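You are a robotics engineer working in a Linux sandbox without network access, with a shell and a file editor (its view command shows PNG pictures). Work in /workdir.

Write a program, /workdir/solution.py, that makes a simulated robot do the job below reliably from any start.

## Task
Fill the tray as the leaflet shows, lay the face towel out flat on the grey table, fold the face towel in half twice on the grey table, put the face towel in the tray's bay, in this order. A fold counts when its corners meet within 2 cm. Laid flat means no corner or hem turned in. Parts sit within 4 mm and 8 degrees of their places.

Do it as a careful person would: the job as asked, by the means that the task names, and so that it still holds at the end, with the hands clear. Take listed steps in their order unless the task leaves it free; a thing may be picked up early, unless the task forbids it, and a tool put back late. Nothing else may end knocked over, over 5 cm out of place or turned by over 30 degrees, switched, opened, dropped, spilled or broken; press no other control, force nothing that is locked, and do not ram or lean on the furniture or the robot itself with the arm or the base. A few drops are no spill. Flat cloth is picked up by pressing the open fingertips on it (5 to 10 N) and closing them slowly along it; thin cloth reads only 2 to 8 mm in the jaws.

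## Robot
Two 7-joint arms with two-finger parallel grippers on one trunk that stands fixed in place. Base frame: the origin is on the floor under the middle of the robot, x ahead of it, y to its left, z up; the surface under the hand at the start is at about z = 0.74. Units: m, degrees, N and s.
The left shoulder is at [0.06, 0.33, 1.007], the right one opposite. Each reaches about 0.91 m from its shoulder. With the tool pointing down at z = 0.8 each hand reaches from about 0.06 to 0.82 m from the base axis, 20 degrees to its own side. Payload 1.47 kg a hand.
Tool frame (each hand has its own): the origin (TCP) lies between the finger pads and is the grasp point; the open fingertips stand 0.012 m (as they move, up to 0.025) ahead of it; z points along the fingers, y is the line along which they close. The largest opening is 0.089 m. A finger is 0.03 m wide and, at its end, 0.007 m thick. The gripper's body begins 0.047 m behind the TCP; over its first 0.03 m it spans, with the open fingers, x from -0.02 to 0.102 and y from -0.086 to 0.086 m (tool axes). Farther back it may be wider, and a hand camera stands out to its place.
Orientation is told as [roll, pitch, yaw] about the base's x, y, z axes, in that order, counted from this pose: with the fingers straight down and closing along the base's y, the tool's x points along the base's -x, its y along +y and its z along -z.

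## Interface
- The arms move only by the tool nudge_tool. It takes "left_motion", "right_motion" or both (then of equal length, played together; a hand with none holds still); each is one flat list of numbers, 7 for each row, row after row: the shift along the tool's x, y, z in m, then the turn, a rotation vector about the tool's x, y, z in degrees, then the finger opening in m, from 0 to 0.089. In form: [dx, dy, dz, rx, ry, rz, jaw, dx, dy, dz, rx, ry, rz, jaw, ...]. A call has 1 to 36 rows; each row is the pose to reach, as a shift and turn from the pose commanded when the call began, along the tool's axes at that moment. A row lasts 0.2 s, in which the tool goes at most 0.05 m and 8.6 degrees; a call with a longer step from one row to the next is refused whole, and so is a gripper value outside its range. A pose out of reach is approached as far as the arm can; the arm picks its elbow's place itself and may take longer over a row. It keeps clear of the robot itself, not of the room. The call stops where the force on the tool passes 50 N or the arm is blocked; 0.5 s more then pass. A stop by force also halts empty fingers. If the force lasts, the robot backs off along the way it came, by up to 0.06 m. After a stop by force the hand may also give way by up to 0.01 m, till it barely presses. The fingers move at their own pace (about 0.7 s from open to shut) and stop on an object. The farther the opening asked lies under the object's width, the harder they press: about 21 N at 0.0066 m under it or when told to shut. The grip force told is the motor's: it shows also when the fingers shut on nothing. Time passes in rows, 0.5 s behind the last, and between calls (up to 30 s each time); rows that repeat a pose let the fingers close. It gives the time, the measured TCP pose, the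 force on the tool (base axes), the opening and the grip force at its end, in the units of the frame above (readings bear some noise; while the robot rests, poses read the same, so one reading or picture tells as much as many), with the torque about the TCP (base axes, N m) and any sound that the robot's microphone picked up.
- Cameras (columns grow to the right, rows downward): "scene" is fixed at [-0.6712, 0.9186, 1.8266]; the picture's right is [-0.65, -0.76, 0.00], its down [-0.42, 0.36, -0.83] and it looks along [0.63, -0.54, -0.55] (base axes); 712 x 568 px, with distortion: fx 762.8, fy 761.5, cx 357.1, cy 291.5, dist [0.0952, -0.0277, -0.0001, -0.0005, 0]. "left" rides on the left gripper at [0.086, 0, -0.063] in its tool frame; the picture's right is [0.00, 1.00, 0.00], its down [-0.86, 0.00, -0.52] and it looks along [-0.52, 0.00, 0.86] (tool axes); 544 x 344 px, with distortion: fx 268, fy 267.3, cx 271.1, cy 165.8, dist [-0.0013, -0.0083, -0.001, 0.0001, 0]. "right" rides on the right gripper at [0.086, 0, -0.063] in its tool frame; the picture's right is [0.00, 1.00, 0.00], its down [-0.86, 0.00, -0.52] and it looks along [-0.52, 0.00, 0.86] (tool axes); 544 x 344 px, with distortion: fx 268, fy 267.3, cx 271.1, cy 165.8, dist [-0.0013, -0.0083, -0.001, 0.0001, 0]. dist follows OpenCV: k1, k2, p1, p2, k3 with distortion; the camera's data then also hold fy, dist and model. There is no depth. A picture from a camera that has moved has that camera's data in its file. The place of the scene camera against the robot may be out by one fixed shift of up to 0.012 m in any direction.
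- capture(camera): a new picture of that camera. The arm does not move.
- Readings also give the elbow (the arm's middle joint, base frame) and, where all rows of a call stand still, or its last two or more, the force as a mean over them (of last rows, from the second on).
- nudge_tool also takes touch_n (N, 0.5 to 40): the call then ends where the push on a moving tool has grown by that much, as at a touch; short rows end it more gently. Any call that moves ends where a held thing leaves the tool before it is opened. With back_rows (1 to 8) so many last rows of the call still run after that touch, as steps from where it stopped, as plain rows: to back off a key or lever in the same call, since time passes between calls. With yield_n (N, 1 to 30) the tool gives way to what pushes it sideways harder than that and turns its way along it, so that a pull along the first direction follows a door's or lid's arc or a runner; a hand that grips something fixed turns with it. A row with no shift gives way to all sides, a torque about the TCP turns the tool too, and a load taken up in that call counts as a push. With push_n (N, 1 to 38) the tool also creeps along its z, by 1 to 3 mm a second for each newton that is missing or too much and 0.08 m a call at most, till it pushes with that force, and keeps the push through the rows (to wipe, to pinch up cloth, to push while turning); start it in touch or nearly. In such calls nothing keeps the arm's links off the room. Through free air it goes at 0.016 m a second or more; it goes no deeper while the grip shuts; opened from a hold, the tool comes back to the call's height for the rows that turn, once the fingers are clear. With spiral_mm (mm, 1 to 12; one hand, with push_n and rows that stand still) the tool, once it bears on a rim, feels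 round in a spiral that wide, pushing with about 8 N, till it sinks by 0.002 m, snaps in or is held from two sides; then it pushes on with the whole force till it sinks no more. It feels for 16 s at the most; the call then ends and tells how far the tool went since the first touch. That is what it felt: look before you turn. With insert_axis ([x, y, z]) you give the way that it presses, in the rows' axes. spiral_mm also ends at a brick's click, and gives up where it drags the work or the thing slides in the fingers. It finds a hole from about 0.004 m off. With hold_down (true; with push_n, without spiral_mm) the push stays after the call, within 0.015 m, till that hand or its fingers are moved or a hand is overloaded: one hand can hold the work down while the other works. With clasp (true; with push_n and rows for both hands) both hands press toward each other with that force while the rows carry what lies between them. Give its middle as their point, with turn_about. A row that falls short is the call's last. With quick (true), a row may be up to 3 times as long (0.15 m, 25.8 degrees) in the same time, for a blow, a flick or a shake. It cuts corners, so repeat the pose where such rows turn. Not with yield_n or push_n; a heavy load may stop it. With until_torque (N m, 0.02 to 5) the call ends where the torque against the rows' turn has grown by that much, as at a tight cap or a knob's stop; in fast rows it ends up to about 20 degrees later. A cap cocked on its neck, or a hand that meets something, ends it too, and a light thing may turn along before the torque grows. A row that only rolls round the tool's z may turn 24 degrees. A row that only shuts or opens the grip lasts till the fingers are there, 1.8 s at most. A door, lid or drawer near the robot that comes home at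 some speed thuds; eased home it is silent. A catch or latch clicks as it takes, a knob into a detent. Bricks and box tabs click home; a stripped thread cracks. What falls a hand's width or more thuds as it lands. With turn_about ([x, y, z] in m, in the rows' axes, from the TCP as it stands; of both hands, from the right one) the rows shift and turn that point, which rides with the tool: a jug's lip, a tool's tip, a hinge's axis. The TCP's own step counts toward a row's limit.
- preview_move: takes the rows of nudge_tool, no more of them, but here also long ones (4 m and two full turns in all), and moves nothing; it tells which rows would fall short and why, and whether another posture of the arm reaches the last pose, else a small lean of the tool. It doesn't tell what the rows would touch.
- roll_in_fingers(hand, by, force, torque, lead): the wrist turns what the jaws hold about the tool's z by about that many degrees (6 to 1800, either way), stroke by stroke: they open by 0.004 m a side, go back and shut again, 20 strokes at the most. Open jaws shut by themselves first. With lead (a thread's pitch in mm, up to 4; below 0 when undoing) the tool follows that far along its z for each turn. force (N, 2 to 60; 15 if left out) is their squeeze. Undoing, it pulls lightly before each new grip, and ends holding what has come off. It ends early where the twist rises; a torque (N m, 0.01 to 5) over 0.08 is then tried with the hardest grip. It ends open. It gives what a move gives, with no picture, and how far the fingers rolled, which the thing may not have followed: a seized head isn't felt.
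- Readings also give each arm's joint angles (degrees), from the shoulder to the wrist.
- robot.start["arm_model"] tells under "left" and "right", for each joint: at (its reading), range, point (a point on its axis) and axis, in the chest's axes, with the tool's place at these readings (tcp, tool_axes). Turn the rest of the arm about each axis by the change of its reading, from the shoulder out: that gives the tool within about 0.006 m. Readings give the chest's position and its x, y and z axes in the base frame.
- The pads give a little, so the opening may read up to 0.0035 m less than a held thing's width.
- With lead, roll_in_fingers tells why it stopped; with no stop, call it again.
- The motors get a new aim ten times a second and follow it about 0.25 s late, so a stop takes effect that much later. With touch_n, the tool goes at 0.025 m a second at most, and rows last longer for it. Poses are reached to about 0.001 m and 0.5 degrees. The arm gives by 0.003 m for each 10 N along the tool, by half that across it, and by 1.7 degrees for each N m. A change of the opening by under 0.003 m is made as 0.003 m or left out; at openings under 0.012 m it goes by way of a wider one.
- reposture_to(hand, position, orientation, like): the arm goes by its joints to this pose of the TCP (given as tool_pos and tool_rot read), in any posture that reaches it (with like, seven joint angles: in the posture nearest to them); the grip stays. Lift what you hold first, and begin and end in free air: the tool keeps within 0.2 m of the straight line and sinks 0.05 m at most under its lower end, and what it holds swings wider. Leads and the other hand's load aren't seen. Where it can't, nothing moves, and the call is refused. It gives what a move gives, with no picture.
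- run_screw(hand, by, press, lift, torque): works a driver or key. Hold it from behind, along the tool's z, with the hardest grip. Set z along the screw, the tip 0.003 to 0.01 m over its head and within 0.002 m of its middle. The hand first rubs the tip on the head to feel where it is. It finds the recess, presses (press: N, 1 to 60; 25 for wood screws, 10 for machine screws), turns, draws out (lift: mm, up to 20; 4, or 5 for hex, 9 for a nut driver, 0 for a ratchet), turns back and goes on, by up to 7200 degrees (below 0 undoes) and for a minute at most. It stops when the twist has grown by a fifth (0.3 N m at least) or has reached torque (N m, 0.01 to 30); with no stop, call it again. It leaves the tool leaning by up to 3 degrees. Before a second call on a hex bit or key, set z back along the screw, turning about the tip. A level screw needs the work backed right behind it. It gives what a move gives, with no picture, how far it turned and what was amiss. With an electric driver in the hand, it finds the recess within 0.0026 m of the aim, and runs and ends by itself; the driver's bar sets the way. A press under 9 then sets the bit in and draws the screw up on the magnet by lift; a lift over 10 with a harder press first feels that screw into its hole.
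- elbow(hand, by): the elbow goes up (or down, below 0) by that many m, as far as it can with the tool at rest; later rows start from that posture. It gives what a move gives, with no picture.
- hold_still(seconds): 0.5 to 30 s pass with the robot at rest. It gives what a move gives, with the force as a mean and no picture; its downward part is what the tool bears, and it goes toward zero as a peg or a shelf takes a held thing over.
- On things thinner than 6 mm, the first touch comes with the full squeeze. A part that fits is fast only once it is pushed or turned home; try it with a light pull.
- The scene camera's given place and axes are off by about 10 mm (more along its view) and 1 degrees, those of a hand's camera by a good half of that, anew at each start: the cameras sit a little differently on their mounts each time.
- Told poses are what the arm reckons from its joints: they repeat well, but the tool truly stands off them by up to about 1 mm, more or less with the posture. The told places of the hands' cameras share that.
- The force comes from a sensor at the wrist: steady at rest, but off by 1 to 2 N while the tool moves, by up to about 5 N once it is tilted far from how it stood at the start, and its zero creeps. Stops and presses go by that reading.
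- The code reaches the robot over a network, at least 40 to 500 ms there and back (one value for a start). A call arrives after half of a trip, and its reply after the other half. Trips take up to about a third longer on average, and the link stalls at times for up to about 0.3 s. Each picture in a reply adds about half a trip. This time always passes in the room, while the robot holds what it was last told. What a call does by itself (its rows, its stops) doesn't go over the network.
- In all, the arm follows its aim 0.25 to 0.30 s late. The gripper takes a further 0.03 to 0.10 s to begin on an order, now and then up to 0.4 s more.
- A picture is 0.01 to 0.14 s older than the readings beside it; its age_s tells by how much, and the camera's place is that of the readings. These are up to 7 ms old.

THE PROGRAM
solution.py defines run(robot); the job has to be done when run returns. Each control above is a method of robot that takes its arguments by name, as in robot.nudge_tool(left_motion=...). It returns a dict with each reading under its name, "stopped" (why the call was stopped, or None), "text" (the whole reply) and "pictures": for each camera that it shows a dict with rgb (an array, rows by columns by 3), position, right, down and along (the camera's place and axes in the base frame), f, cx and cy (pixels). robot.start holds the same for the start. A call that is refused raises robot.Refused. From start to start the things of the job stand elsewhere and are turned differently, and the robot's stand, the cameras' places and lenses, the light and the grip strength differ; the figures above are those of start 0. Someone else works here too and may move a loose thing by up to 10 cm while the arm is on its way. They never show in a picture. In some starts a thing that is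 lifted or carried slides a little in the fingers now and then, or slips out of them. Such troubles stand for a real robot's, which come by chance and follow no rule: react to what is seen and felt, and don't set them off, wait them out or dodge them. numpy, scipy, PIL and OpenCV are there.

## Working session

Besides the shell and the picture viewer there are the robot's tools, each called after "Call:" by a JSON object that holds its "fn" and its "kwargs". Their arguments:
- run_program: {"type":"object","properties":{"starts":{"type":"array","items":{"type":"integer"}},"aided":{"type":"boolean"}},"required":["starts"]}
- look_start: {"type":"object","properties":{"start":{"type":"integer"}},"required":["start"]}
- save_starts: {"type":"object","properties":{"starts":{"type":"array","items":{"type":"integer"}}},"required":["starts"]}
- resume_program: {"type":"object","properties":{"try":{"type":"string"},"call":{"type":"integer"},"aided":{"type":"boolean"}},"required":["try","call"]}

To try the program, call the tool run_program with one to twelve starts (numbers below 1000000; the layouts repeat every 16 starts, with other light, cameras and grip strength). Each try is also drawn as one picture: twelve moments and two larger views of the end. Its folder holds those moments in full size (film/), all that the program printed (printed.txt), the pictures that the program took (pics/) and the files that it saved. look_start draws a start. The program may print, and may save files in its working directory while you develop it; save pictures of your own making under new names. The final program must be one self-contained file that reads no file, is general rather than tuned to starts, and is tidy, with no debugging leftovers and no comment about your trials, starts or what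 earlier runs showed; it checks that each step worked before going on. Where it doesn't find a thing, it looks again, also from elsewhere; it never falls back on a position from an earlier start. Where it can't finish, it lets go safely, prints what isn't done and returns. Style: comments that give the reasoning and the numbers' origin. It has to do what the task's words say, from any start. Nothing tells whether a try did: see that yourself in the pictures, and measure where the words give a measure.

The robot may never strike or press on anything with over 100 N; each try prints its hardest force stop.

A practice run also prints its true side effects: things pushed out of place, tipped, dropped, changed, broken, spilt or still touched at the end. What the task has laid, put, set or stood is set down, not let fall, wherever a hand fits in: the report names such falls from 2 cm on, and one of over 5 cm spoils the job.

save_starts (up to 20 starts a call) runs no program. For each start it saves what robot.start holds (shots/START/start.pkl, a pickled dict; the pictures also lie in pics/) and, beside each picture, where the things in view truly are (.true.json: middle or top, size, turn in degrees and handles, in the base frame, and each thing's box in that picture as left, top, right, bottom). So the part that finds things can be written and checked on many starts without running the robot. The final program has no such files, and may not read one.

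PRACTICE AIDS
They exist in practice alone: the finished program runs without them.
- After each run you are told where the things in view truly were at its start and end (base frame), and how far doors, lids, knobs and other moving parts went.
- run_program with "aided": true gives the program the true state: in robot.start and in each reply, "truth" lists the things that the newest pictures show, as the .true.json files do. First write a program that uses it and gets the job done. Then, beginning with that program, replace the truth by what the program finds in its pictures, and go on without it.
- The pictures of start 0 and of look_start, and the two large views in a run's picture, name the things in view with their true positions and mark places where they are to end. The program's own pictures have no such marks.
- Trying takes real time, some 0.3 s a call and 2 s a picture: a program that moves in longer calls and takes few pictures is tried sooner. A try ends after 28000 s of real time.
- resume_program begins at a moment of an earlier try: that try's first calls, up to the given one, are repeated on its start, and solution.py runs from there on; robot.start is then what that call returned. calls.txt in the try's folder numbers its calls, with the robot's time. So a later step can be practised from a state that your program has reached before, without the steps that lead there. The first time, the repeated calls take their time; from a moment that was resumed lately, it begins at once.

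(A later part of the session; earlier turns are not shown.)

```bash
cd /workdir; ls; wc -l src/*.py dev/*.py; cat dev/build.sh; cat src/10_geometry.py src/20_view.py
```

```text
dev
joints.txt
log.txt
pics
rec.pkl
runs
shots
solution.py
src
start0
tmp
   185 src/10_geometry.py
   127 src/20_view.py
   131 src/30_robot.py
   241 src/40_things.py
   144 src/45_cloth.py
   280 src/50_room.py
   233 src/60_fill.py
   298 src/70_towel.py
   174 src/80_fold.py
    28 src/90_run.py
   158 dev/base.py
    25 dev/col.py
    23 dev/crop.py
    28 dev/e1.py
    24 dev/e10.py
     5 dev/e11.py
    26 dev/e12.py
    27 dev/e2.py
    32 dev/e3.py
    29 dev/e4.py
    29 dev/e5.py
    12 dev/e6.py
    30 dev/e7.py
    26 dev/e8.py
    17 dev/e9.py
     5 dev/f1.py
    54 dev/fit_dims.py
    15 dev/fk.py
     1 dev/full.py
     7 dev/g1.py
    13 dev/g2.py
    19 dev/g3.py
    90 dev/g4.py
    36 dev/g5.py
     9 dev/h1.py
    15 dev/h2.py
    17 dev/h3.py
    15 dev/h4.py
    23 dev/h5.py
   105 dev/hooks.py
    25 dev/layouts.py
     9 dev/lib.py
    12 dev/load.py
     5 dev/looks.py
    25 dev/mock.py
    15 dev/mont.py
    24 dev/odd.py
    23 dev/ov.py
    29 dev/st1.py
    18 dev/stagepics.py
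     3 dev/t.py
    16 dev/view.py
  2960 total
#!/bin/sh
cd /workdir; cat src/*.py dev/hooks.py dev/$1.py > solution.py; python3 -c "import solution" && rm -f log.txt
from collections import namedtuple
from functools import cached_property

import cv2
import numpy as np
from scipy import ndimage
from scipy.optimize import least_squares
from scipy.spatial.transform import Rotation

# ---------------------------------------------------------------------------------------
# Geometry. Metres and degrees in the robot's base frame unless said otherwise.
# ---------------------------------------------------------------------------------------

TABLE = 0.74                                  # height of the table top, from the job's data
UP = np.array([0.0, 0.0, 1.0])
HANDS = ("left", "right")
OTHER = {"left": "right", "right": "left"}
SHOULDER = {"left": np.array([0.06, 0.33, 1.007]), "right": np.array([0.06, -0.33, 1.007])}
FINGERS_DOWN = np.diag([-1.0, 1.0, -1.0])     # the tool's axes at roll = pitch = yaw = 0
OPEN = 0.089
CAMERA_AT = np.array([0.086, 0.0, -0.063])    # a hand's camera in its tool frame
CAMERA_PITCH = 31.3                           # its view against the fingers: asin(0.52)

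# A hand's pose, told by the point midway between the fingertips: they touch things first.
Pose = namedtuple("Pose", "tip axes jaw")


class Unfinished(Exception):
    """A step cannot be done; the text says why."""


def best_of(options):
    """The option whose first entry, its score, is the highest."""
    return max(options, key=lambda option: option[0])


def unit(v):
    return np.asarray(v, float) / max(np.linalg.norm(v), 1e-12)


def level(v):
    """The horizontal part of a vector."""
    return np.array([v[0], v[1], 0.0])


def at_height(p, z):
    return np.array([p[0], p[1], z])


def span(v):
    """Horizontal length."""
    return float(np.hypot(v[0], v[1]))


def heading(degrees):
    return np.array([np.cos(np.radians(degrees)), np.sin(np.radians(degrees)), 0.0])


def bearing(v):
    return float(np.degrees(np.arctan2(v[1], v[0])))


def wrap(degrees):
    return (degrees + 180.0) % 360.0 - 180.0


def turn(vector):
    """Rotation matrix of a rotation vector in degrees."""
    return Rotation.from_rotvec(vector, degrees=True).as_matrix()


def leaned(axes, by, toward):
    """The same tool axes with the fingers swung from straight down toward a bearing."""
    return turn(np.cross(heading(toward), UP) * by) @ axes


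def facing(yaw, lean=0.0, toward=0.0):
    """Tool axes with the camera looking along the bearing yaw and the jaws closing across it."""
    return leaned(turn(UP * yaw) @ FINGERS_DOWN, lean, toward)


def yaw_and_swing(axes):
    """Splits tool axes into a yaw about the vertical and the swing (rotation vector) after it."""
    pivot = np.cross(-UP, axes[:, 2])
    swing = unit(pivot) * np.degrees(np.arctan2(np.linalg.norm(pivot), -axes[2, 2]))
    return bearing(turn(-swing) @ -axes[:, 0]), swing


def tip_lead(jaw):
    """How far the fingertips stand ahead of the TCP. They swing on 55 mm links, which gives
    the stated 12 mm when open and 25 mm at most."""
    return np.sqrt(0.055 ** 2 - (jaw / 2 - 0.0086) ** 2) - 0.030


def tcp_of(pose):
    return pose.tip - pose.axes[:, 2] * tip_lead(pose.jaw)


def opened(pose, jaw):
    """The pose after the jaws alone have moved: the TCP stays, the fingertips swing."""
    return Pose(tcp_of(pose) + pose.axes[:, 2] * tip_lead(jaw), pose.axes, jaw)


def raised(pose, by):
    return pose._replace(tip=pose.tip + UP * by)


def at_least(pose, z):
    return raised(pose, max(0.0, z - pose.tip[2]))


def stretch_of(hand, pose):
    """From the shoulder to the wrist joint, which by the arm model lies 0.247 behind the TCP
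    and 0.076 off the tool's axis."""
    along = pose.axes[:, 2]
    v = tcp_of(pose) - 0.247 * along - SHOULDER[hand]
    axial = v @ along
    return np.hypot(axial, np.linalg.norm(v - axial * along) - 0.076)


def in_reach(hand, pose):
    """The elbow allows a stretch of 0.12 to 0.649; near both ends the arm moves badly."""
    return 0.17 < stretch_of(hand, pose) < 0.632


def wrist_twist(hand, pose):
    """The yaw against the arm's own bearing, 0 to 360: the last joint ends near 0 and 360."""
    return (yaw_and_swing(pose.axes)[0] - bearing(pose.tip - SHOULDER[hand])) % 360.0


def twist_ok(hand, pose, margin=25.0):
    return margin < wrist_twist(hand, pose) < 360.0 - margin


def reaching(hand, tip, axes, jaw):
    """The pose asked for, leaned from or toward the shoulder just as far as the reach needs."""
    tip = np.asarray(tip, float)
    way = -1 if stretch_of(hand, Pose(tip, axes, jaw)) < 0.4 else 1
    for lean in range(0, 66):
        pose = Pose(tip, leaned(axes, way * lean, bearing(tip - SHOULDER[hand])), jaw)
        if in_reach(hand, pose):
            break
    return pose


def drawn_in(hand, pose):
    """A pose on the way somewhere, shifted level toward the shoulder as far as the reach needs."""
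    for _ in range(30):
        if stretch_of(hand, pose) < 0.632:
            break
        pose = pose._replace(tip=pose.tip + 0.005 * unit(level(SHOULDER[hand] - pose.tip)))
    return pose


def looking(hand, target, distance, yaw):
    """The pose that shows a target to a hand's camera from straight above, or else swung round
    the target toward or away from the shoulder as far as an easy reach needs."""
    target = np.asarray(target, float)
    axes = facing(yaw, CAMERA_PITCH, yaw + 180.0)
    offset = UP * distance + axes @ (UP * tip_lead(OPEN) - CAMERA_AT)
    for by in sorted(range(-40, 61, 2), key=abs):
        swing = leaned(np.eye(3), by, bearing(target - SHOULDER[hand]))
        pose = Pose(target + swing @ offset, swing @ axes, OPEN)
        if 0.27 < stretch_of(hand, pose) < 0.62:
            break
    return pose


def hand_balls(pose):
    """Centres and radii of balls that cover a gripper, as the other hand's camera shows it:
    x, y in the tool's axes, distance behind the fingertips, radius."""
    pad, link = pose.jaw / 2 + 0.006, 0.05 + 0.3 * pose.jaw
    paired = [(x, pad, back, 0.007) for x in (-0.008, 0.008) for back in (0.007, 0.02, 0.033)]
    paired += [(0, pad + 0.002, 0.047, 0.013), (0, (pad + link) / 2, 0.062, 0.011),
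               (0, link, 0.078, 0.011), (0, 0.028, 0.089, 0.028), (0, 0.02, 0.13, 0.036)]
    single = [(0, 0, 0.089, 0.028), (0, 0, 0.18, 0.046), (0, 0, 0.24, 0.06),     # palm, wrist
              (-0.04, 0, 0.12, 0.025), (0.06, 0, 0.125, 0.012), (0.095, 0, 0.097, 0.023)]
    balls = np.vstack([paired, np.array(paired) * [1, -1, 1, 1], single])
    return pose.tip + (balls[:, :3] * [1, 1, -1]) @ pose.axes.T, balls[:, 3]


def hands_gap(one, other):
    (centres, radii), (others, their_radii) = hand_balls(one), hand_balls(other)
    return float((np.linalg.norm(centres[:, None] - others, axis=2) - radii[:, None] - their_radii).min())


# ---------------------------------------------------------------------------------------
# Pictures
# ---------------------------------------------------------------------------------------

# A tint is (ln red/green, ln blue/green) against the grey of the table, which takes out both
# shade and the camera's colour cast. Each stuff has a range of hues (the tint's angle, in
# degrees) and of strengths (its length), set round the tint that it shows in the pictures.
STUFF = {
    "wood": ((-74, -54), (0.25, 0.85)),       # (0.22, -0.45)
    "yellow": ((-92, -75), (0.50, 2.00)),     # (0.13, -0.76)
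    "pink": ((-12, 28), (0.30, 1.20)),        # (0.52, 0.08)
    "orange": ((-64, -30), (0.72, 2.50)),     # (0.61, -0.77)
    "green": ((-160, -110), (0.35, 1.50)),    # (-0.48, -0.53)
    "blue": ((110, 150), (0.28, 1.20)),       # (-0.30, 0.35)
    "grey": ((-180, 180), (0.00, 0.13)),
}


def sample(image, pixels):
    """The image between its pixels; NaN outside it."""
    flat = np.asarray(pixels, np.float32).reshape(-1, 2)
    values = ndimage.map_coordinates(image, flat.T[::-1], np.float32, order=1, cval=np.nan)
    return values.reshape(np.shape(pixels)[:-1])


class View:
    """One picture of a hand's camera. mount is that camera's error on its mount (a shift and
    a rotation vector in its own axes); it is shared, so older views gain from a calibration."""

    def __init__(self, picture, mount, pose):
        self.mount, self.pose = mount, pose
        self.told_place = np.asarray(picture["position"], float)
        told = np.column_stack([picture[k] for k in ("right", "down", "along")])
        self.told_axes = Rotation.from_matrix(told).as_matrix()
        self.focal = np.array([picture["f"], picture.get("fy", picture["f"])])
        self.centre = np.array([picture["cx"], picture["cy"]])
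        self.dist = np.asarray(picture.get("dist", np.zeros(5)), float)

        # Exposure and cast change with each picture. The table is the commonest near-grey
        # in it; no cast is stronger than 0.16, and the 2 levels added calm the darkest pixels.
        rgb = np.asarray(picture["rgb"], np.float32) + 2.0
        few = rgb[::4, ::4].reshape(-1, 3)
        cast = np.log(few[:, ::2] / few[:, 1:2]) - [0.02, -0.06]
        greys = few[(np.abs(cast).max(1) < 0.16) & (few[:, 1] > 50)]
        self.rgb = rgb / (np.median(greys, 0) if len(greys) > 200 else np.float32(120.0))
        smooth = cv2.GaussianBlur(self.rgb, (0, 0), 0.8)
        self.light, self.white = smooth.mean(2), smooth.min(2)
        self.warmth = smooth[..., 0] - smooth[..., 2]
        red, blue = (np.log(smooth[..., k] / smooth[..., 1]) for k in (0, 2))
        self.hue, self.strength = np.degrees(np.arctan2(blue, red)), np.hypot(red, blue)

        # The hand's own fingers: black, and reaching in from the picture's lower edge. In their
        # darkest parts the tint is mere grain.
        dark = (self.light < 0.3) | (self.light < 0.42) & (self.strength < 0.22)
        dark[:len(dark) // 2] = False
        parts = ndimage.label(ndimage.binary_opening(dark, iterations=2))[0]
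        fingers = np.isin(parts, parts[-3]) & (parts > 0)
        self.hidden = ndimage.binary_dilation(ndimage.binary_fill_holes(fingers), iterations=4)

    def masked(self, image):
        return np.where(self.hidden, np.float32(np.nan), image.astype(np.float32))

    def shows(self, stuff):
        """1 where the picture has that stuff's colour, 0 where not, NaN behind the fingers."""
        (low, high), (weak, strong) = STUFF[stuff]
        return self.masked((self.hue >= low) & (self.hue <= high) & (self.light > 0.12)
                           & (self.strength >= weak) & (self.strength <= strong))

    @cached_property
    def purple(self):
        """0 on the table, 1 on the towel, whose tint is (0.18, 0.35). Half-way is its edge."""
        share = np.clip(self.strength * np.cos(np.radians(self.hue - 63)) / 0.39, 0, 1)
        return self.masked(share * (np.abs(self.hue - 63) < 40))

    def frame(self, mount=None):
        mount = self.mount if mount is None else mount
        return self.told_place + self.told_axes @ mount[:3], self.told_axes @ turn(mount[3:])

    @property
    def place(self):
        return self.frame()[0]

    def project(self, points, mount=None):
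        """Pixels of points (any shape, last axis xyz)."""
        place, axes = self.frame(mount)
        local = (np.asarray(points) - place) @ axes
        depth = np.maximum(local[..., 2], 1e-3)
        x, y = local[..., 0] / depth, local[..., 1] / depth
        k1, k2, p1, p2, k3 = self.dist
        r2 = np.minimum(x * x + y * y, 2.0)   # the lens model only holds inside the picture
        radial = 1 + r2 * (k1 + r2 * (k2 + r2 * k3))
        bent = [x * radial + 2 * p1 * x * y + p2 * (r2 + 2 * x * x),
                y * radial + 2 * p2 * x * y + p1 * (r2 + 2 * y * y)]
        return np.stack(bent, -1) * self.focal + self.centre

    def on_plane(self, pixels, z):
        """Where the rays of pixels meet the level plane at height z."""
        pixels = np.asarray(pixels, float)
        ideal = cv2.undistortPoints(((pixels - self.centre) / self.focal).reshape(-1, 1, 2),
                                    np.eye(3), self.dist).reshape(-1, 2)
        place, axes = self.frame()
        rays = np.column_stack([ideal, np.ones(len(ideal))]) @ axes.T
        reach = (z - place[2]) / np.minimum(rays[:, 2], -1e-3)
        return (place + rays * reach[:, None]).reshape(pixels.shape[:-1] + (3,))

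    def at(self, image, points):
        """The image's values where points appear in it."""
        return sample(image, self.project(points))

    def edges(self, image, points, outward, reach, least):
        """Looks up to reach pixels to both sides of a model's level edge for the steepest
        outward fall of the image, if it is at least that much a pixel. Gives which points
        have one, its pixel, and the edge's normal in the picture."""
        here = self.project(points)
        along = self.project(points + 1e-4 * np.cross(UP, outward)) - here
        normal = along[:, ::-1] * [1, -1] / np.linalg.norm(along, axis=1, keepdims=True)
        normal *= np.sign(np.sum(normal * (self.project(points + 1e-4 * outward) - here), 1))[:, None]
        offsets = np.arange(-reach - 1, reach + 1.1, 0.5)
        profile = sample(self.masked(image), here[:, None] + normal[:, None] * offsets[:, None])
        fall = np.nan_to_num(profile[:, :-2] - profile[:, 2:])
        best = 1 + np.argmax(fall[:, 1:-1] * np.exp(-(offsets[2:-2] / reach) ** 2), 1)
        before, peak, after = (fall[np.arange(len(best)), best + k] for k in (-1, 0, 1))
        nudge = np.clip((after - before) / np.maximum(4 * peak - 2 * before - 2 * after, 1e-6), -1, 1)
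        found = (peak > least) & np.isfinite(profile[:, np.abs(offsets) <= 4]).all(1)
        return found, here + normal * (offsets[best + 1] + 0.5 * nudge)[:, None], normal
```

```bash
cd /workdir; cat src/30_robot.py
```

```text
# ---------------------------------------------------------------------------------------
# Moving
# ---------------------------------------------------------------------------------------

class Arms:
    """Moves the hands through absolute poses and keeps the newest readings."""

    def __init__(self, robot):
        self.robot = robot
        self.now = robot.start
        self.jaw = {hand: min(OPEN, self.now[hand + "_width"]) for hand in HANDS}
        self.shut = {hand: False for hand in HANDS}   # squeezing, whatever the poses' jaw says
        self.mount = {hand: np.zeros(6) for hand in HANDS}

    def call(self, control, **arguments):
        reply = getattr(self.robot, control)(**arguments)
        if "left_tool_pos" in reply:
            self.now = reply
        return reply

    def width(self, hand):
        return self.now[hand + "_width"]

    def force(self, hand):
        return np.array(self.now.get(hand + "_mean force", self.now[hand + "_ft_force"]))

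    def pose(self, hand):
        """The measured pose, with the opening last asked for."""
        turned = Rotation.from_euler("xyz", self.now[hand + "_tool_rot"], degrees=True)
        axes = turned.as_matrix() @ FINGERS_DOWN
        tip = self.now[hand + "_tool_pos"] + axes[:, 2] * tip_lead(self.jaw[hand])
        return Pose(tip, axes, self.jaw[hand])

    def look(self, hand):
        picture = self.call("capture", camera=hand)["pictures"][hand]
        return View(picture, self.mount[hand], self.pose(hand))

    def play(self, rows, **options):
        """Sends rows (hand: poses) as they are, as shifts and turns from the present pose."""
        for hand, poses in rows.items():
            here = self.pose(hand)
            flat = []
            for pose in poses:
                flat += list(here.axes.T @ (tcp_of(pose) - tcp_of(here)))
                flat += list(Rotation.from_matrix(here.axes.T @ pose.axes).as_rotvec(degrees=True))
                flat.append(0.0 if self.shut[hand] else min(max(pose.jaw, 0.0), OPEN))
            options[hand + "_motion"] = [float(v) for v in flat]
        reply = self.call("nudge_tool", **options)
        for hand, poses in rows.items():
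            self.jaw[hand] = poses[-1].jaw
        return reply

    def legs(self, hand, ways):
        """Each leg to the ways as (start, end, start yaw, end yaw). The yaws are counted on,
        so that the hand turns the way round that its last joint allows."""
        start = self.pose(hand)
        joint = self.now[hand + "_joint angles"][6] * (1 if hand == "left" else -1)
        rough = bearing(start.tip - SHOULDER[hand]) + 180.0 + joint
        yaw = rough + wrap(yaw_and_swing(start.axes)[0] - rough)
        for end in ways:
            goal = bearing(end.tip - SHOULDER[hand]) + wrist_twist(hand, end)
            if abs(wrap(goal - yaw)) < 20.0:
                goal = yaw + wrap(goal - yaw)
            yield start, end, yaw, goal
            start, yaw = end, goal

    def rows(self, ways, step=0.04, twist=8.0):
        """Rows that take the hands together through their ways (hand: pose or list of poses)
        by at most step metres and twist degrees each."""
        ways = {hand: [w] if isinstance(w, Pose) else w for hand, w in ways.items()}
        rows = {hand: [] for hand in ways}
        for together in zip(*[self.legs(hand, w) for hand, w in ways.items()]):
            count = 1
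            for start, end, yaw, goal in together:
                swing = np.linalg.norm(yaw_and_swing(end.axes)[1] - yaw_and_swing(start.axes)[1])
                angle = abs(goal - yaw) + swing
                length = max(np.linalg.norm(end.tip - start.tip),
                             np.linalg.norm(tcp_of(end) - tcp_of(start)))
                count = max(count, int(np.ceil(max(length / step, angle / twist) - 1e-6)))
            for hand, (start, end, yaw, goal) in zip(ways, together):
                first, last = yaw_and_swing(start.axes)[1], yaw_and_swing(end.axes)[1]
                for f in np.arange(1, count + 1) / count:
                    axes = turn(first + f * (last - first)) @ facing(yaw + f * (goal - yaw))
                    rows[hand].append(Pose(start.tip + f * (end.tip - start.tip), axes,
                                           start.jaw + f * (end.jaw - start.jaw)))
        return rows

    def go(self, ways, step=0.04, twist=8.0, **options):
        """Moves the hands through their ways. Tells whether they got there unstopped."""
        rows = self.rows(ways, step, twist)
        total = len(next(iter(rows.values())))
        for part in np.array_split(np.arange(total), -(-total // 36)):   # 36 rows fit a call
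            reply = self.play({hand: [r[i] for i in part] for hand, r in rows.items()}, **options)
            if reply["stopped"] or not all(self.near(h, r[part[-1]]) for h, r in rows.items()):
                return False
        return True

    def grip(self, hand, width):
        """Shuts the jaws on something about that wide. Tells whether they hold it."""
        self.shut[hand] = True
        self.play({hand: [opened(self.pose(hand), width)]})
        return self.holds(hand, width)

    def holds(self, hand, width):
        return -0.005 < self.width(hand) - width < 0.003   # the pads give by up to 3.5 mm

    def release(self, hand, jaw):
        self.shut[hand] = False
        self.play({hand: [opened(self.pose(hand), jaw)]})

    def wound(self, hand):
        """Whether the upper arm has swung over backward. The first joint's range then ends
        just where the arm points ahead."""
        return abs(self.now[hand + "_joint angles"][0]) > 115

    def unwind(self, hand, pose):
        """Goes to a pose by the joints, into the plain posture: elbow up, nothing twisted."""
        angles = Rotation.from_matrix(pose.axes @ FINGERS_DOWN).as_euler("xyz", degrees=True)
        try:
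            self.call("reposture_to", hand=hand, position=[float(v) for v in tcp_of(pose)],
                      orientation=[float(v) for v in angles],
                      like=[0.0, 20.0, 0.0, 110.0, 0.0, 80.0, 0.0])
        except self.robot.Refused:
            pass

    def near(self, hand, pose, within=0.012, degrees=3.0):
        here = self.pose(hand)
        angle = np.degrees(Rotation.from_matrix(here.axes.T @ pose.axes).magnitude())
        return np.linalg.norm(here.tip - pose.tip) < within and angle < degrees
```

```bash
cd /workdir; cat src/40_things.py src/45_cloth.py
```

```text
# ---------------------------------------------------------------------------------------
# The tray, its parts and the leaflet. Their sizes are measured in calibrated pictures.
# ---------------------------------------------------------------------------------------

# The tray's own axes: u from its middle toward the row of pockets, v to the left of that.
TRAY_HALF = (0.145, 0.118)
WALL_TOP, BLOCK_TOP, TRAY_FLOOR, DISH_FLOOR = 0.022, 0.018, 0.006, 0.0135
BLOCK_U, POCKET_U, BAY_U = 0.071, 0.1083, -0.034
BAY_HALF = (0.103, 0.110)

# body: height of the coloured part; top: radius of the flat top; pocket: its v in the tray;
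# grip: height of the fingertips on the part, such that they stay over the 12 mm deep pocket.
# The order is the leaflet's. It also brings each bottle in between lower neighbours.
Part = namedtuple("Part", "name stuff radius height body top pocket grip")
DISH, SOAP, *BOTTLES = PARTS = (
    Part("soap dish", "grey", 0.028, 0.0225, 0.0225, 0.028, 0.083, 0.0135),
    Part("soap", "yellow", 0.0205, 0.0215, 0.0215, 0.0203, 0.083, 0.011),
    Part("foot soak jar", "blue", 0.019, 0.052, 0.040, 0.0168, -0.092, 0.022),
    Part("lip balm", "orange", 0.010, 0.0623, 0.049, 0.0098, -0.010, 0.034),
    Part("body oil", "green", 0.013, 0.0723, 0.056, 0.0078, -0.047, 0.036),
    Part("bath foam", "pink", 0.015, 0.085, 0.066, 0.0088, 0.029, 0.045))
PLAY = 0.001                                  # a pocket's radius over its part's

# The leaflet's face, from the middle of its lower edge: half its width, its lean, its height.
LEAFLET = (0.21, 0.134, 0.265)
RING = np.array([heading(a) for a in np.arange(32) * 11.25])


class Spot(namedtuple("Spot", "x y yaw")):
    """Where a thing stands on the table; turns its own coordinates into the base's and back."""

    def world(self, local):
        return np.asarray(local) @ turn(UP * self.yaw).T + [self.x, self.y, TABLE]

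    def local(self, points):
        return (np.asarray(points) - [self.x, self.y, TABLE]) @ turn(UP * self.yaw)


def plan_grid(low, high, pitch, z):
    """Points of a level rectangle; the first index runs along x, the second along y."""
    x, y = np.meshgrid(*[np.arange(low[k], high[k], pitch) for k in (0, 1)], indexing="ij")
    return np.stack([x, y, np.full_like(x, z)], -1)


WORK_AREA = (np.array([0.15, -0.75]), np.array([1.05, 0.85]))   # what the hands can get at


def spot_tray(views, least):
    """The tray's rough place: the best fit of a wooden rectangle with grey round it, if that
    scores enough. An empty tray scores 1.5, a full one half as much."""
    pitch, best = 0.005, (0.0, None)
    grid = plan_grid(*WORK_AREA, pitch, TABLE + BLOCK_TOP)
    # The towel may lie in it, and so counts neither for it nor against it.
    wood = sum(np.nan_to_num(v.at(2 * v.shows("wood") + v.purple - 1, grid)) for v in views).clip(-1, 1)
    grey = sum(np.nan_to_num(v.at(v.shows("grey"), grid)) for v in views).clip(0, 1)
    patch = plan_grid((-0.22, -0.22), (0.221, 0.221), pitch, 0.0)
    for yaw in range(-40, 41, 4):             # the pockets face away from the robot
        out = (np.abs(patch @ turn(UP * yaw))[..., :2] - TRAY_HALF).max(-1)
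        inside, around = out < 0, (out > 0) & (out < 0.025)
        score = sum(cv2.filter2D(image, -1, (part / part.sum()).astype(np.float32),
                                 borderType=cv2.BORDER_CONSTANT)
                    for image, part in ((wood, inside), (grey / 2, around)))
        at = np.unravel_index(np.argmax(score), score.shape)
        best = max(best, (score[at], Spot(*grid[at][:2], yaw)), key=lambda b: b[0])
    return best[1] if best[0] > least else None


def tray_edges(tray, view, reach):
    """Points of the tray (its own axes) with the pixel and normal of their edge in a view."""
    (long, wide), eye = TRAY_HALF, tray.local(view.place)
    corners = np.array([[long, -wide, 0], [long, wide, 0], [-long, wide, 0], [-long, -wide, 0]])
    outline, outward = [], []
    for k, normal in enumerate(RING[::8]):
        side = np.linspace(corners[k], corners[(k + 1) % 4], 32)[1:-1]
        if (eye - corners[k]) @ normal < 0:   # seen from outside, a wall ends at the table
            side[:, 2] = np.where(side[:, 0] > BLOCK_U, BLOCK_TOP, WALL_TOP)
        outline.append(side)
        outward.append(np.tile(normal, (len(side), 1)))
    kinds = [(view.warmth, np.vstack(outline), np.vstack(outward), "grey")]
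    if reach <= 6:                            # farther off, one pocket is taken for another
        pockets = [p for p in PARTS if p is not SOAP]
        rims = [[POCKET_U, p.pocket, BLOCK_TOP] + RING * (p.radius + PLAY) for p in pockets]
        kinds.append((view.light, np.vstack(rims), np.tile(-RING, (len(pockets), 1)), "wood"))
    found = []
    for image, points, normals, beyond in kinds:
        ok, pixels, across = view.edges(image, tray.world(points),
                                        normals @ turn(UP * tray.yaw).T, reach, 0.03)
        # The colours to both sides tell the tray's edges from those of things before it.
        ok &= sample(view.shows("wood"), pixels - 3 * across) > 0.5
        ok &= sample(view.shows(beyond), pixels + 4 * across) > 0.5
        found.append((points[ok], pixels[ok], across[ok]))
    return [np.vstack(column) for column in zip(*found)]


def fit_tray(tray, views, reaches, calibrate=False):
    """Fits the tray to its edges in views of one camera, and with calibrate that camera's
    mount too. Gives the tray and how many edge points lie within a pixel of it."""
    mount = views[0].mount
    for reach in reaches:
        edges = [tray_edges(tray, view, reach) for view in views]

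        def misses(x):
            spot, error = Spot(*x[:3]), x[3:] if calibrate else mount
            off = [np.sum((view.project(spot.world(points), error) - pixels) * across, 1)
                   for view, (points, pixels, across) in zip(views, edges)]
            # What the edges leave open stays near: the mounts err by some 8 mm and 0.6 degrees.
            return np.concatenate(off + [(x - np.r_[tray, np.zeros(6)][:len(x)]) / scale])

        scale = np.array([0.02, 0.02, 3.0] + [0.008] * 3 + [0.6] * 3)[:9 if calibrate else 3]
        fit = least_squares(misses, np.r_[tray, mount][:len(scale)], loss="cauchy",
                            f_scale=max(0.5, reach / 5), x_scale=scale)
        tray = Spot(*fit.x[:3])
        if calibrate:
            mount[:] = fit.x[3:]
    return tray, int(np.sum(np.abs(fit.fun[:-len(scale)]) < 1.0))


def spot_table_edge(views, tray):
    """The x of the table's near edge left of the tray: the first straight break in the grey."""
    grid = plan_grid((tray.x - 0.36, tray.y + 0.14), (tray.x - 0.10, tray.y + 0.6), 0.002, TABLE)
    breaks = np.zeros(len(grid) - 4)
    for view in views:
        light, strength = (view.at(view.masked(image), grid) for image in (view.light, view.strength))
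        step = np.abs(np.log(light[4:] / light[:-4])) + np.abs(strength[4:] - strength[:-4])
        # The share of the line, as far as it is in sight, along which light or colour jump.
        breaks = np.maximum(breaks, np.sum(step > 0.15, 1) / np.maximum(np.isfinite(step).sum(1), 100))
    lines = ndimage.label(breaks > 0.8)[0]
    return float(grid[2:-2, 0, 0][lines == lines.max()].mean()) if lines.any() else None


def leaflet_face(across, up):
    """Points of the leaflet's face (its own axes); across runs -1 to 1, up 0 to 1."""
    across, up = np.broadcast_arrays(across, up)
    return np.stack([up * LEAFLET[1], across * LEAFLET[0], up * LEAFLET[2]], -1)


def spot_leaflet(views, tray):
    """The leaflet stands beyond the tray: an outline with print inside and bare table outside."""
    along, up = np.linspace(-1, 1, 15), np.linspace(0.03, 0.4, 6)

    def outline(by):
        return np.vstack([leaflet_face(along, -by), leaflet_face(-1 - by, up), leaflet_face(1 + by, up)])

    points = np.vstack([outline(0.0), outline(0.07), outline(-0.25)])
    weights = np.repeat([1.0, -1.2, 0.5], len(points) // 3)
    lines = []
    for view in views:
        # Print and edges are sharp, shadows are soft.
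        plain = np.abs(view.light - cv2.GaussianBlur(view.light, (0, 0), 1.5)) < 0.025
        lines.append(view.masked(np.exp(-(ndimage.distance_transform_edt(plain) / 2.5) ** 2)))
    spot = Spot(tray.x + 0.3, tray.y + 0.25, 0.0)
    for wide, pitch, turned, step in (((0.18, 0.3), 0.01, 30, 3.0), ((0.015, 0.02), 0.003, 3, 1.0)):
        grid = plan_grid(spot[:2] - np.array(wide), spot[:2] + np.array(wide), pitch, TABLE)
        grid, tries = grid.reshape(-1, 1, 3), []
        for yaw in spot.yaw + np.arange(-turned, turned + 0.1, step):
            placed = grid + points @ turn(UP * yaw).T
            score = sum(np.nan_to_num(v.at(image, placed)) for v, image in zip(views, lines)) @ weights
            tries.append((score.max(), Spot(*grid[np.argmax(score), 0, :2], yaw)))
        score, spot = max(tries)
    return spot if score > 12 else None       # as if 12 outline points met a line


def top_image(view, part):
    """An image in which a part's top stands out: tops are white, but for the soap's."""
    return view.warmth if part is SOAP else view.white


def fit_top(view, part, foot, reach=4):
    """Fits a standing part's foot to the round edge of its top. Gives the foot and the share
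    of the edge that lies within a pixel."""
    rim = RING * part.top + UP * part.height
    for reach in (reach, 2):
        ok, pixels, across = view.edges(top_image(view, part), foot + rim, RING, reach, 0.04)
        if ok.sum() < 8:
            return foot, 0.0
        fit = least_squares(lambda xy: np.sum((view.project(at_height(xy, foot[2]) + rim[ok])
                                               - pixels[ok]) * across[ok], 1),
                            foot[:2], loss="cauchy", f_scale=0.5, x_scale=0.001)
        foot = at_height(fit.x, foot[2])
    return foot, np.sum(np.abs(fit.fun) < 1.3) / len(RING)


def body_colour(view, part, foot):
    """How much of the side that a standing part turns to the camera has the part's colour."""
    toward = bearing(view.place - foot)
    points = [foot + heading(toward + a) * part.radius * 0.7 + UP * part.body * f
              for a in (-50, 0, 50) for f in (0.3, 0.55, 0.8)]
    return float(np.mean(np.nan_to_num(view.at(view.shows(part.stuff), np.array(points)))))


def spot_tops(view, part, low, high, base=TABLE):
    """Feet of the places in a rectangle where a view has a top of the part's size and height."""
    pitch = 0.002
    grid = plan_grid(low, high, pitch, base + part.height)
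    plan = np.nan_to_num(view.at(view.masked(top_image(view, part)), grid), nan=0.0)
    steps = [[np.roll(plan, np.round(-ray[:2] * r / pitch).astype(int), (0, 1))
              for r in (part.top - 0.003, part.top + 0.003)] for ray in RING[::2]]
    # Brighter inside than outside nearly all round: 13 of 16 rays.
    contrast = np.partition([inner - outer for inner, outer in steps], 3, axis=0)[3]
    peaks = (contrast > 0.08) & (contrast == ndimage.maximum_filter(contrast, 9))
    order = np.argsort(-contrast[peaks])[:8]
    fits = [fit_top(view, part, at_height(point, base)) for point in grid[peaks][order]]
    return [foot for foot, share in fits if share > 0.7]


def spot_patches(view, part):
    """Places where a view has a patch of a part's colour and size, however the part lies.
    The dish is grey like the table, but lighter."""
    pitch, middle, wide = 0.002, view.on_plane(view.centre, TABLE)[:2], 1.1 * (view.place[2] - TABLE)
    grid = plan_grid(middle - wide, middle + wide, pitch, TABLE + 0.022)
    image = view.shows(part.stuff) * (view.light > (1.1 if part is DISH else 0.0))
    plan, size = np.nan_to_num(view.at(image, grid)), part.radius / pitch
    # A whole part scores 0.8; the edge of a large face of that colour scores under 0.35.
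    score = cv2.GaussianBlur(plan, (0, 0), size / 2) - cv2.GaussianBlur(plan, (0, 0), 3 * size)
    peaks = (score > 0.4) & (score == ndimage.maximum_filter(score, 41))
    return grid[peaks][np.argsort(-score[peaks])]


def spot_lying(view, part, rough):
    """A bottle on its side near a place: the middle of its body and the bearing of its axis."""
    patch, best = plan_grid((-0.06, -0.06), (0.0605, 0.0605), 0.0015, 0.0), (0.45, None, 0)
    colour = np.nan_to_num(view.at(view.shows(part.stuff), rough + patch))
    for axis in range(0, 180, 3):
        out = (np.abs(patch @ turn(UP * axis))[..., :2] - [part.body / 2, part.radius]).max(-1)
        inside, around = out < 0, (out > 0) & (out < 0.006)
        # A perfect match scores 1.
        score = cv2.filter2D(colour, -1, np.float32(inside / inside.sum() - around / around.sum()))
        at = np.unravel_index(np.argmax(score), score.shape)
        best = best_of([best, (score[at], rough + patch[at], axis)])
    log('lying', part.name, rnd(best[0], 2), best[1] is not None and rnd(best[1]), best[2])  #DEV
    return None if best[1] is None else best[1:]


def cap_bearing(views, part, middle, axis):
    """Which end of a lying bottle is capped: white plastic lies beyond the colour there, and
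    shaded table beyond the other. The hand shades some views, so all of them have a say."""
    cap = plan_grid((part.body / 2 + 0.003, -part.top / 2),
                    (part.height - part.body / 2 - 0.001, part.top / 2), 0.002, 0.0)
    one, other = (middle + cap @ turn(UP * way).T for way in (axis, axis + 180))
    return axis + 180 * (sum(np.nansum(v.at(v.white, one) - v.at(v.white, other)) for v in views) < 0)

# ---------------------------------------------------------------------------------------
# Seeing the towel
# ---------------------------------------------------------------------------------------

SIDE, LAYER = 0.297, 0.006                    # the spread towel's side; the thickness of a layer

# A point of the outline that stands out. inward halves its angle; corner, 0 to 1, tells how
# much it looks like one of the towel's own corners and not like the end of a fold.
Vertex = namedtuple("Vertex", "point inward corner")


def fit_line(points):
    """A point of the best line through points, and its direction from the first to the last."""
    middle = points.mean(0)
    way = np.linalg.svd(points - middle, full_matrices=False)[2][0]
    return middle, way * np.sign(way @ (points[-1] - points[0]))


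def meeting(one, other):
    """Where two level lines cross."""
    (a, u), (b, v) = one, other
    slant = np.cross(u, v)[2]
    return a + u * np.cross(b - a, v)[2] / (slant if abs(slant) > 1e-3 else 1e-3)


def sides_of(corners):
    """A quadrangle's sides: right, far, left, near."""
    return np.linalg.norm(corners - np.roll(corners, -1, 0), axis=1)


def layer_ends(view, corner, outward):
    """Looks at an open corner of the folded towel from above. Gives the corners of the top layer
    and of the whole stack; outward holds the directions of the two edges that meet there."""
    steps = np.arange(-0.07, 0.025, 0.0005)
    grid = corner + steps[:, None, None] * outward[0] + steps[:, None] * outward[1]
    light = view.at(view.masked(np.log(view.light)), grid)
    bare = ndimage.gaussian_filter(np.nan_to_num(view.at(view.purple, grid), nan=1.0), 2) < 0.5
    # A hem casts a sharp dark line, 25 mm long at least. Shadows and ripples are as steep in
    # a blurred picture, and the weave gives only short marks.
    falls = []
    for sigma, order in (((1.5, 5), (1, 0)), ((5, 1.5), (0, 1))):
        sharp, soft = (ndimage.gaussian_filter(light, s, order) for s in (sigma, 6))
        marks = ndimage.label(sharp - np.minimum(soft, 0) < -0.012)[0]
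        lengths = [box[order[0]].stop - box[order[0]].start for box in ndimage.find_objects(marks)]
        falls.append((np.array([0] + lengths) >= 50)[marks])
    found = []
    for ends in ([bare | fall for fall in falls], [bare, bare]):
        first = [np.argmax(end, axis) for axis, end in enumerate(ends)]
        at = np.array([50, 50])
        for _ in range(4):                    # each edge is read 4 to 20 mm before the other one
            at = np.array([np.median(first[k][max(at[1 - k] - 40, 0):max(at[1 - k] - 8, 1)])
                           for k in (0, 1)], int)
        found.append(grid[tuple(at)])
    return found


class Cloth:
    """The towel in views that differ by a shift of the camera. outline runs round it
    anticlockwise in 1 mm steps, or is None where they don't show it."""

    def __init__(self, views, around):
        self.views, self.outline, pitch = views, None, 0.001
        grid = plan_grid(around[:2] - 0.33, around[:2] + 0.33, pitch, TABLE + LAYER / 2)
        plans = [view.at(view.purple, grid) for view in views]
        plan = np.nan_to_num(np.fmin.reduce(plans))   # any view that sees past it rules it out
        solid = ndimage.binary_opening(ndimage.gaussian_filter(plan, 0.8) > 0.5)
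        rims = cv2.findContours(np.uint8(solid), cv2.RETR_EXTERNAL, cv2.CHAIN_APPROX_NONE)[0]
        rim = max(rims, key=cv2.contourArea, default=None)
        if rim is None or cv2.contourArea(rim) * pitch ** 2 < 0.1 * SIDE ** 2:
            return
        self.share = cv2.contourArea(rim) * pitch ** 2 / SIDE ** 2
        points = ndimage.gaussian_filter1d(grid[rim[:, 0, 1], rim[:, 0, 0]], 1.0, axis=0, mode="wrap")
        if np.cross(points, np.roll(points, -1, 0))[:, 2].sum() < 0:
            points = points[::-1]
        run = np.r_[0, np.cumsum(np.linalg.norm(np.diff(points, axis=0), axis=1))]
        self.outline = np.column_stack([np.interp(np.arange(0, run[-1], pitch), run, c) for c in points.T])
        self.middle = (self.outline.min(0) + self.outline.max(0)) / 2
        # The weave, freed from shading, for matching the views.
        self.weave = []
        for view in views:
            light = np.log(view.rgb.sum(2))
            fine = cv2.GaussianBlur(light, (0, 0), 0.7) - cv2.GaussianBlur(light, (0, 0), 3.0)
            self.weave.append(view.masked(fine / np.sqrt(cv2.GaussianBlur(fine ** 2, (0, 0), 3.0) + 1e-6)))

    def lift(self, point):
        """The point of the cloth that the view most nearly overhead shows at a place of the
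        plan: along that ray, where a 16 mm patch of weave and outline agrees in all views."""
        seeing = [k for k, v in enumerate(self.views) if np.isfinite(v.at(v.purple, point))]
        first = min(seeing or [0], key=lambda k: span(self.views[k].place - point))
        eye, heights = self.views[first].place, TABLE + np.arange(-0.004, 0.08, 0.001)
        patch = point + plan_grid((-0.008, -0.008), (0.0081, 0.0081), 0.001, 0.0).reshape(-1, 3)
        rays = eye + (patch - eye) * ((heights - eye[2]) / (point[2] - eye[2]))[:, None, None]
        weave = np.array([v.at(image, rays) for v, image in zip(self.views, self.weave)])
        purple = np.array([v.at(v.purple, rays) for v in self.views])
        misses = np.nan_to_num(((weave - weave[first]) * purple[first]) ** 2, nan=1.5)
        misses += np.nan_to_num(10 * (purple - purple[first]) ** 2)
        return rays[np.argmin(misses.sum((0, 2)))].mean(0)

    def stretch(self, first, last):
        return self.outline[np.arange(first, last) % len(self.outline)]

    @cached_property
    def vertices(self):
        """Where the outline turns by 30 degrees or more within 20 mm to each side."""
        before, after = (np.roll(self.outline, k, 0) - self.outline for k in (20, -20))
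        bend = np.degrees(np.arctan2(np.cross(after, before)[:, 2], -np.sum(before * after, 1)))
        found = []
        for k in np.flatnonzero((bend > 30) & (bend == ndimage.maximum_filter1d(bend, 41, mode="wrap"))):
            sides = self.stretch(k - 36, k - 5), self.stretch(k + 6, k + 37)
            lines = [fit_line(side) for side in sides]
            angle = np.degrees(np.arccos(np.clip(-lines[0][1] @ lines[1][1], -1, 1)))
            crooked = max(np.abs(np.cross(s - a, u)[:, 2]).max() for s, (a, u) in zip(sides, lines))
            blunt = span(meeting(*lines) - self.outline[k])
            inward = unit(lines[1][1] - lines[0][1])
            near, far = (self.lift(self.outline[k] + inward * d) for d in (0.012, 0.028))
            # A corner is square, sharp, straight-sided and one layer high.
            odd = [(angle - 90) / 20, max(blunt - 0.002, 0) / 0.005, crooked / 0.004,
                   max(near[2] - TABLE - LAYER - 0.002, 0) / 0.003, max(far[2] - TABLE - LAYER, 0) / 0.016]
            found.append(Vertex(near - inward * 0.012, inward, float(np.exp(-np.sum(np.square(odd)) / 2))))
            self.notes = getattr(self, 'notes', []) + [(angle, blunt * 1e3, crooked * 1e3, (near[2] - TABLE) * 1e3, (far[2] - TABLE) * 1e3)]  #DEV
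        return found

    def quadrangle(self):
        """The corners of the four lines that the outline follows, anticlockwise from the near
        right one, and how far the outline strays from those lines."""
        box = cv2.boxPoints(cv2.minAreaRect(np.float32(self.outline[:, :2])))
        ends = sorted(np.argmin(np.linalg.norm(self.outline[:, :2] - b, axis=1)) for b in box)
        ends.append(ends[0] + len(self.outline))
        if np.diff(ends).min() < 40:
            return None, 1.0
        sides = [self.stretch(a, b) for a, b in zip(ends, ends[1:])]
        lines = [fit_line(side[8:-8]) for side in sides]
        corners = np.array([meeting(lines[k - 1], lines[k]) for k in range(4)])
        stray = max(np.abs(np.cross(s - a, u)[:, 2]).max() for s, (a, u) in zip(sides, lines))
        stray = max(stray, *(span(c - s[0]) for c, s in zip(corners, sides)))
        return np.roll(corners, -np.argmin(corners[:, 0] + corners[:, 1]), 0), stray

    def flat(self):
        """The corners if it lies spread out, else None. Cloth does not stretch, so a ridge or a
        turned-in hem shows as a short side, and a turned-in corner as a dent."""
        corners, stray = self.quadrangle()
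        log('  quad', corners is not None and rnd(sides_of(corners)), 'stray %.4f share %.3f' % (stray, self.share))  #DEV
        return corners if stray < 0.0075 and sides_of(corners).min() > SIDE - 0.008 else None
```

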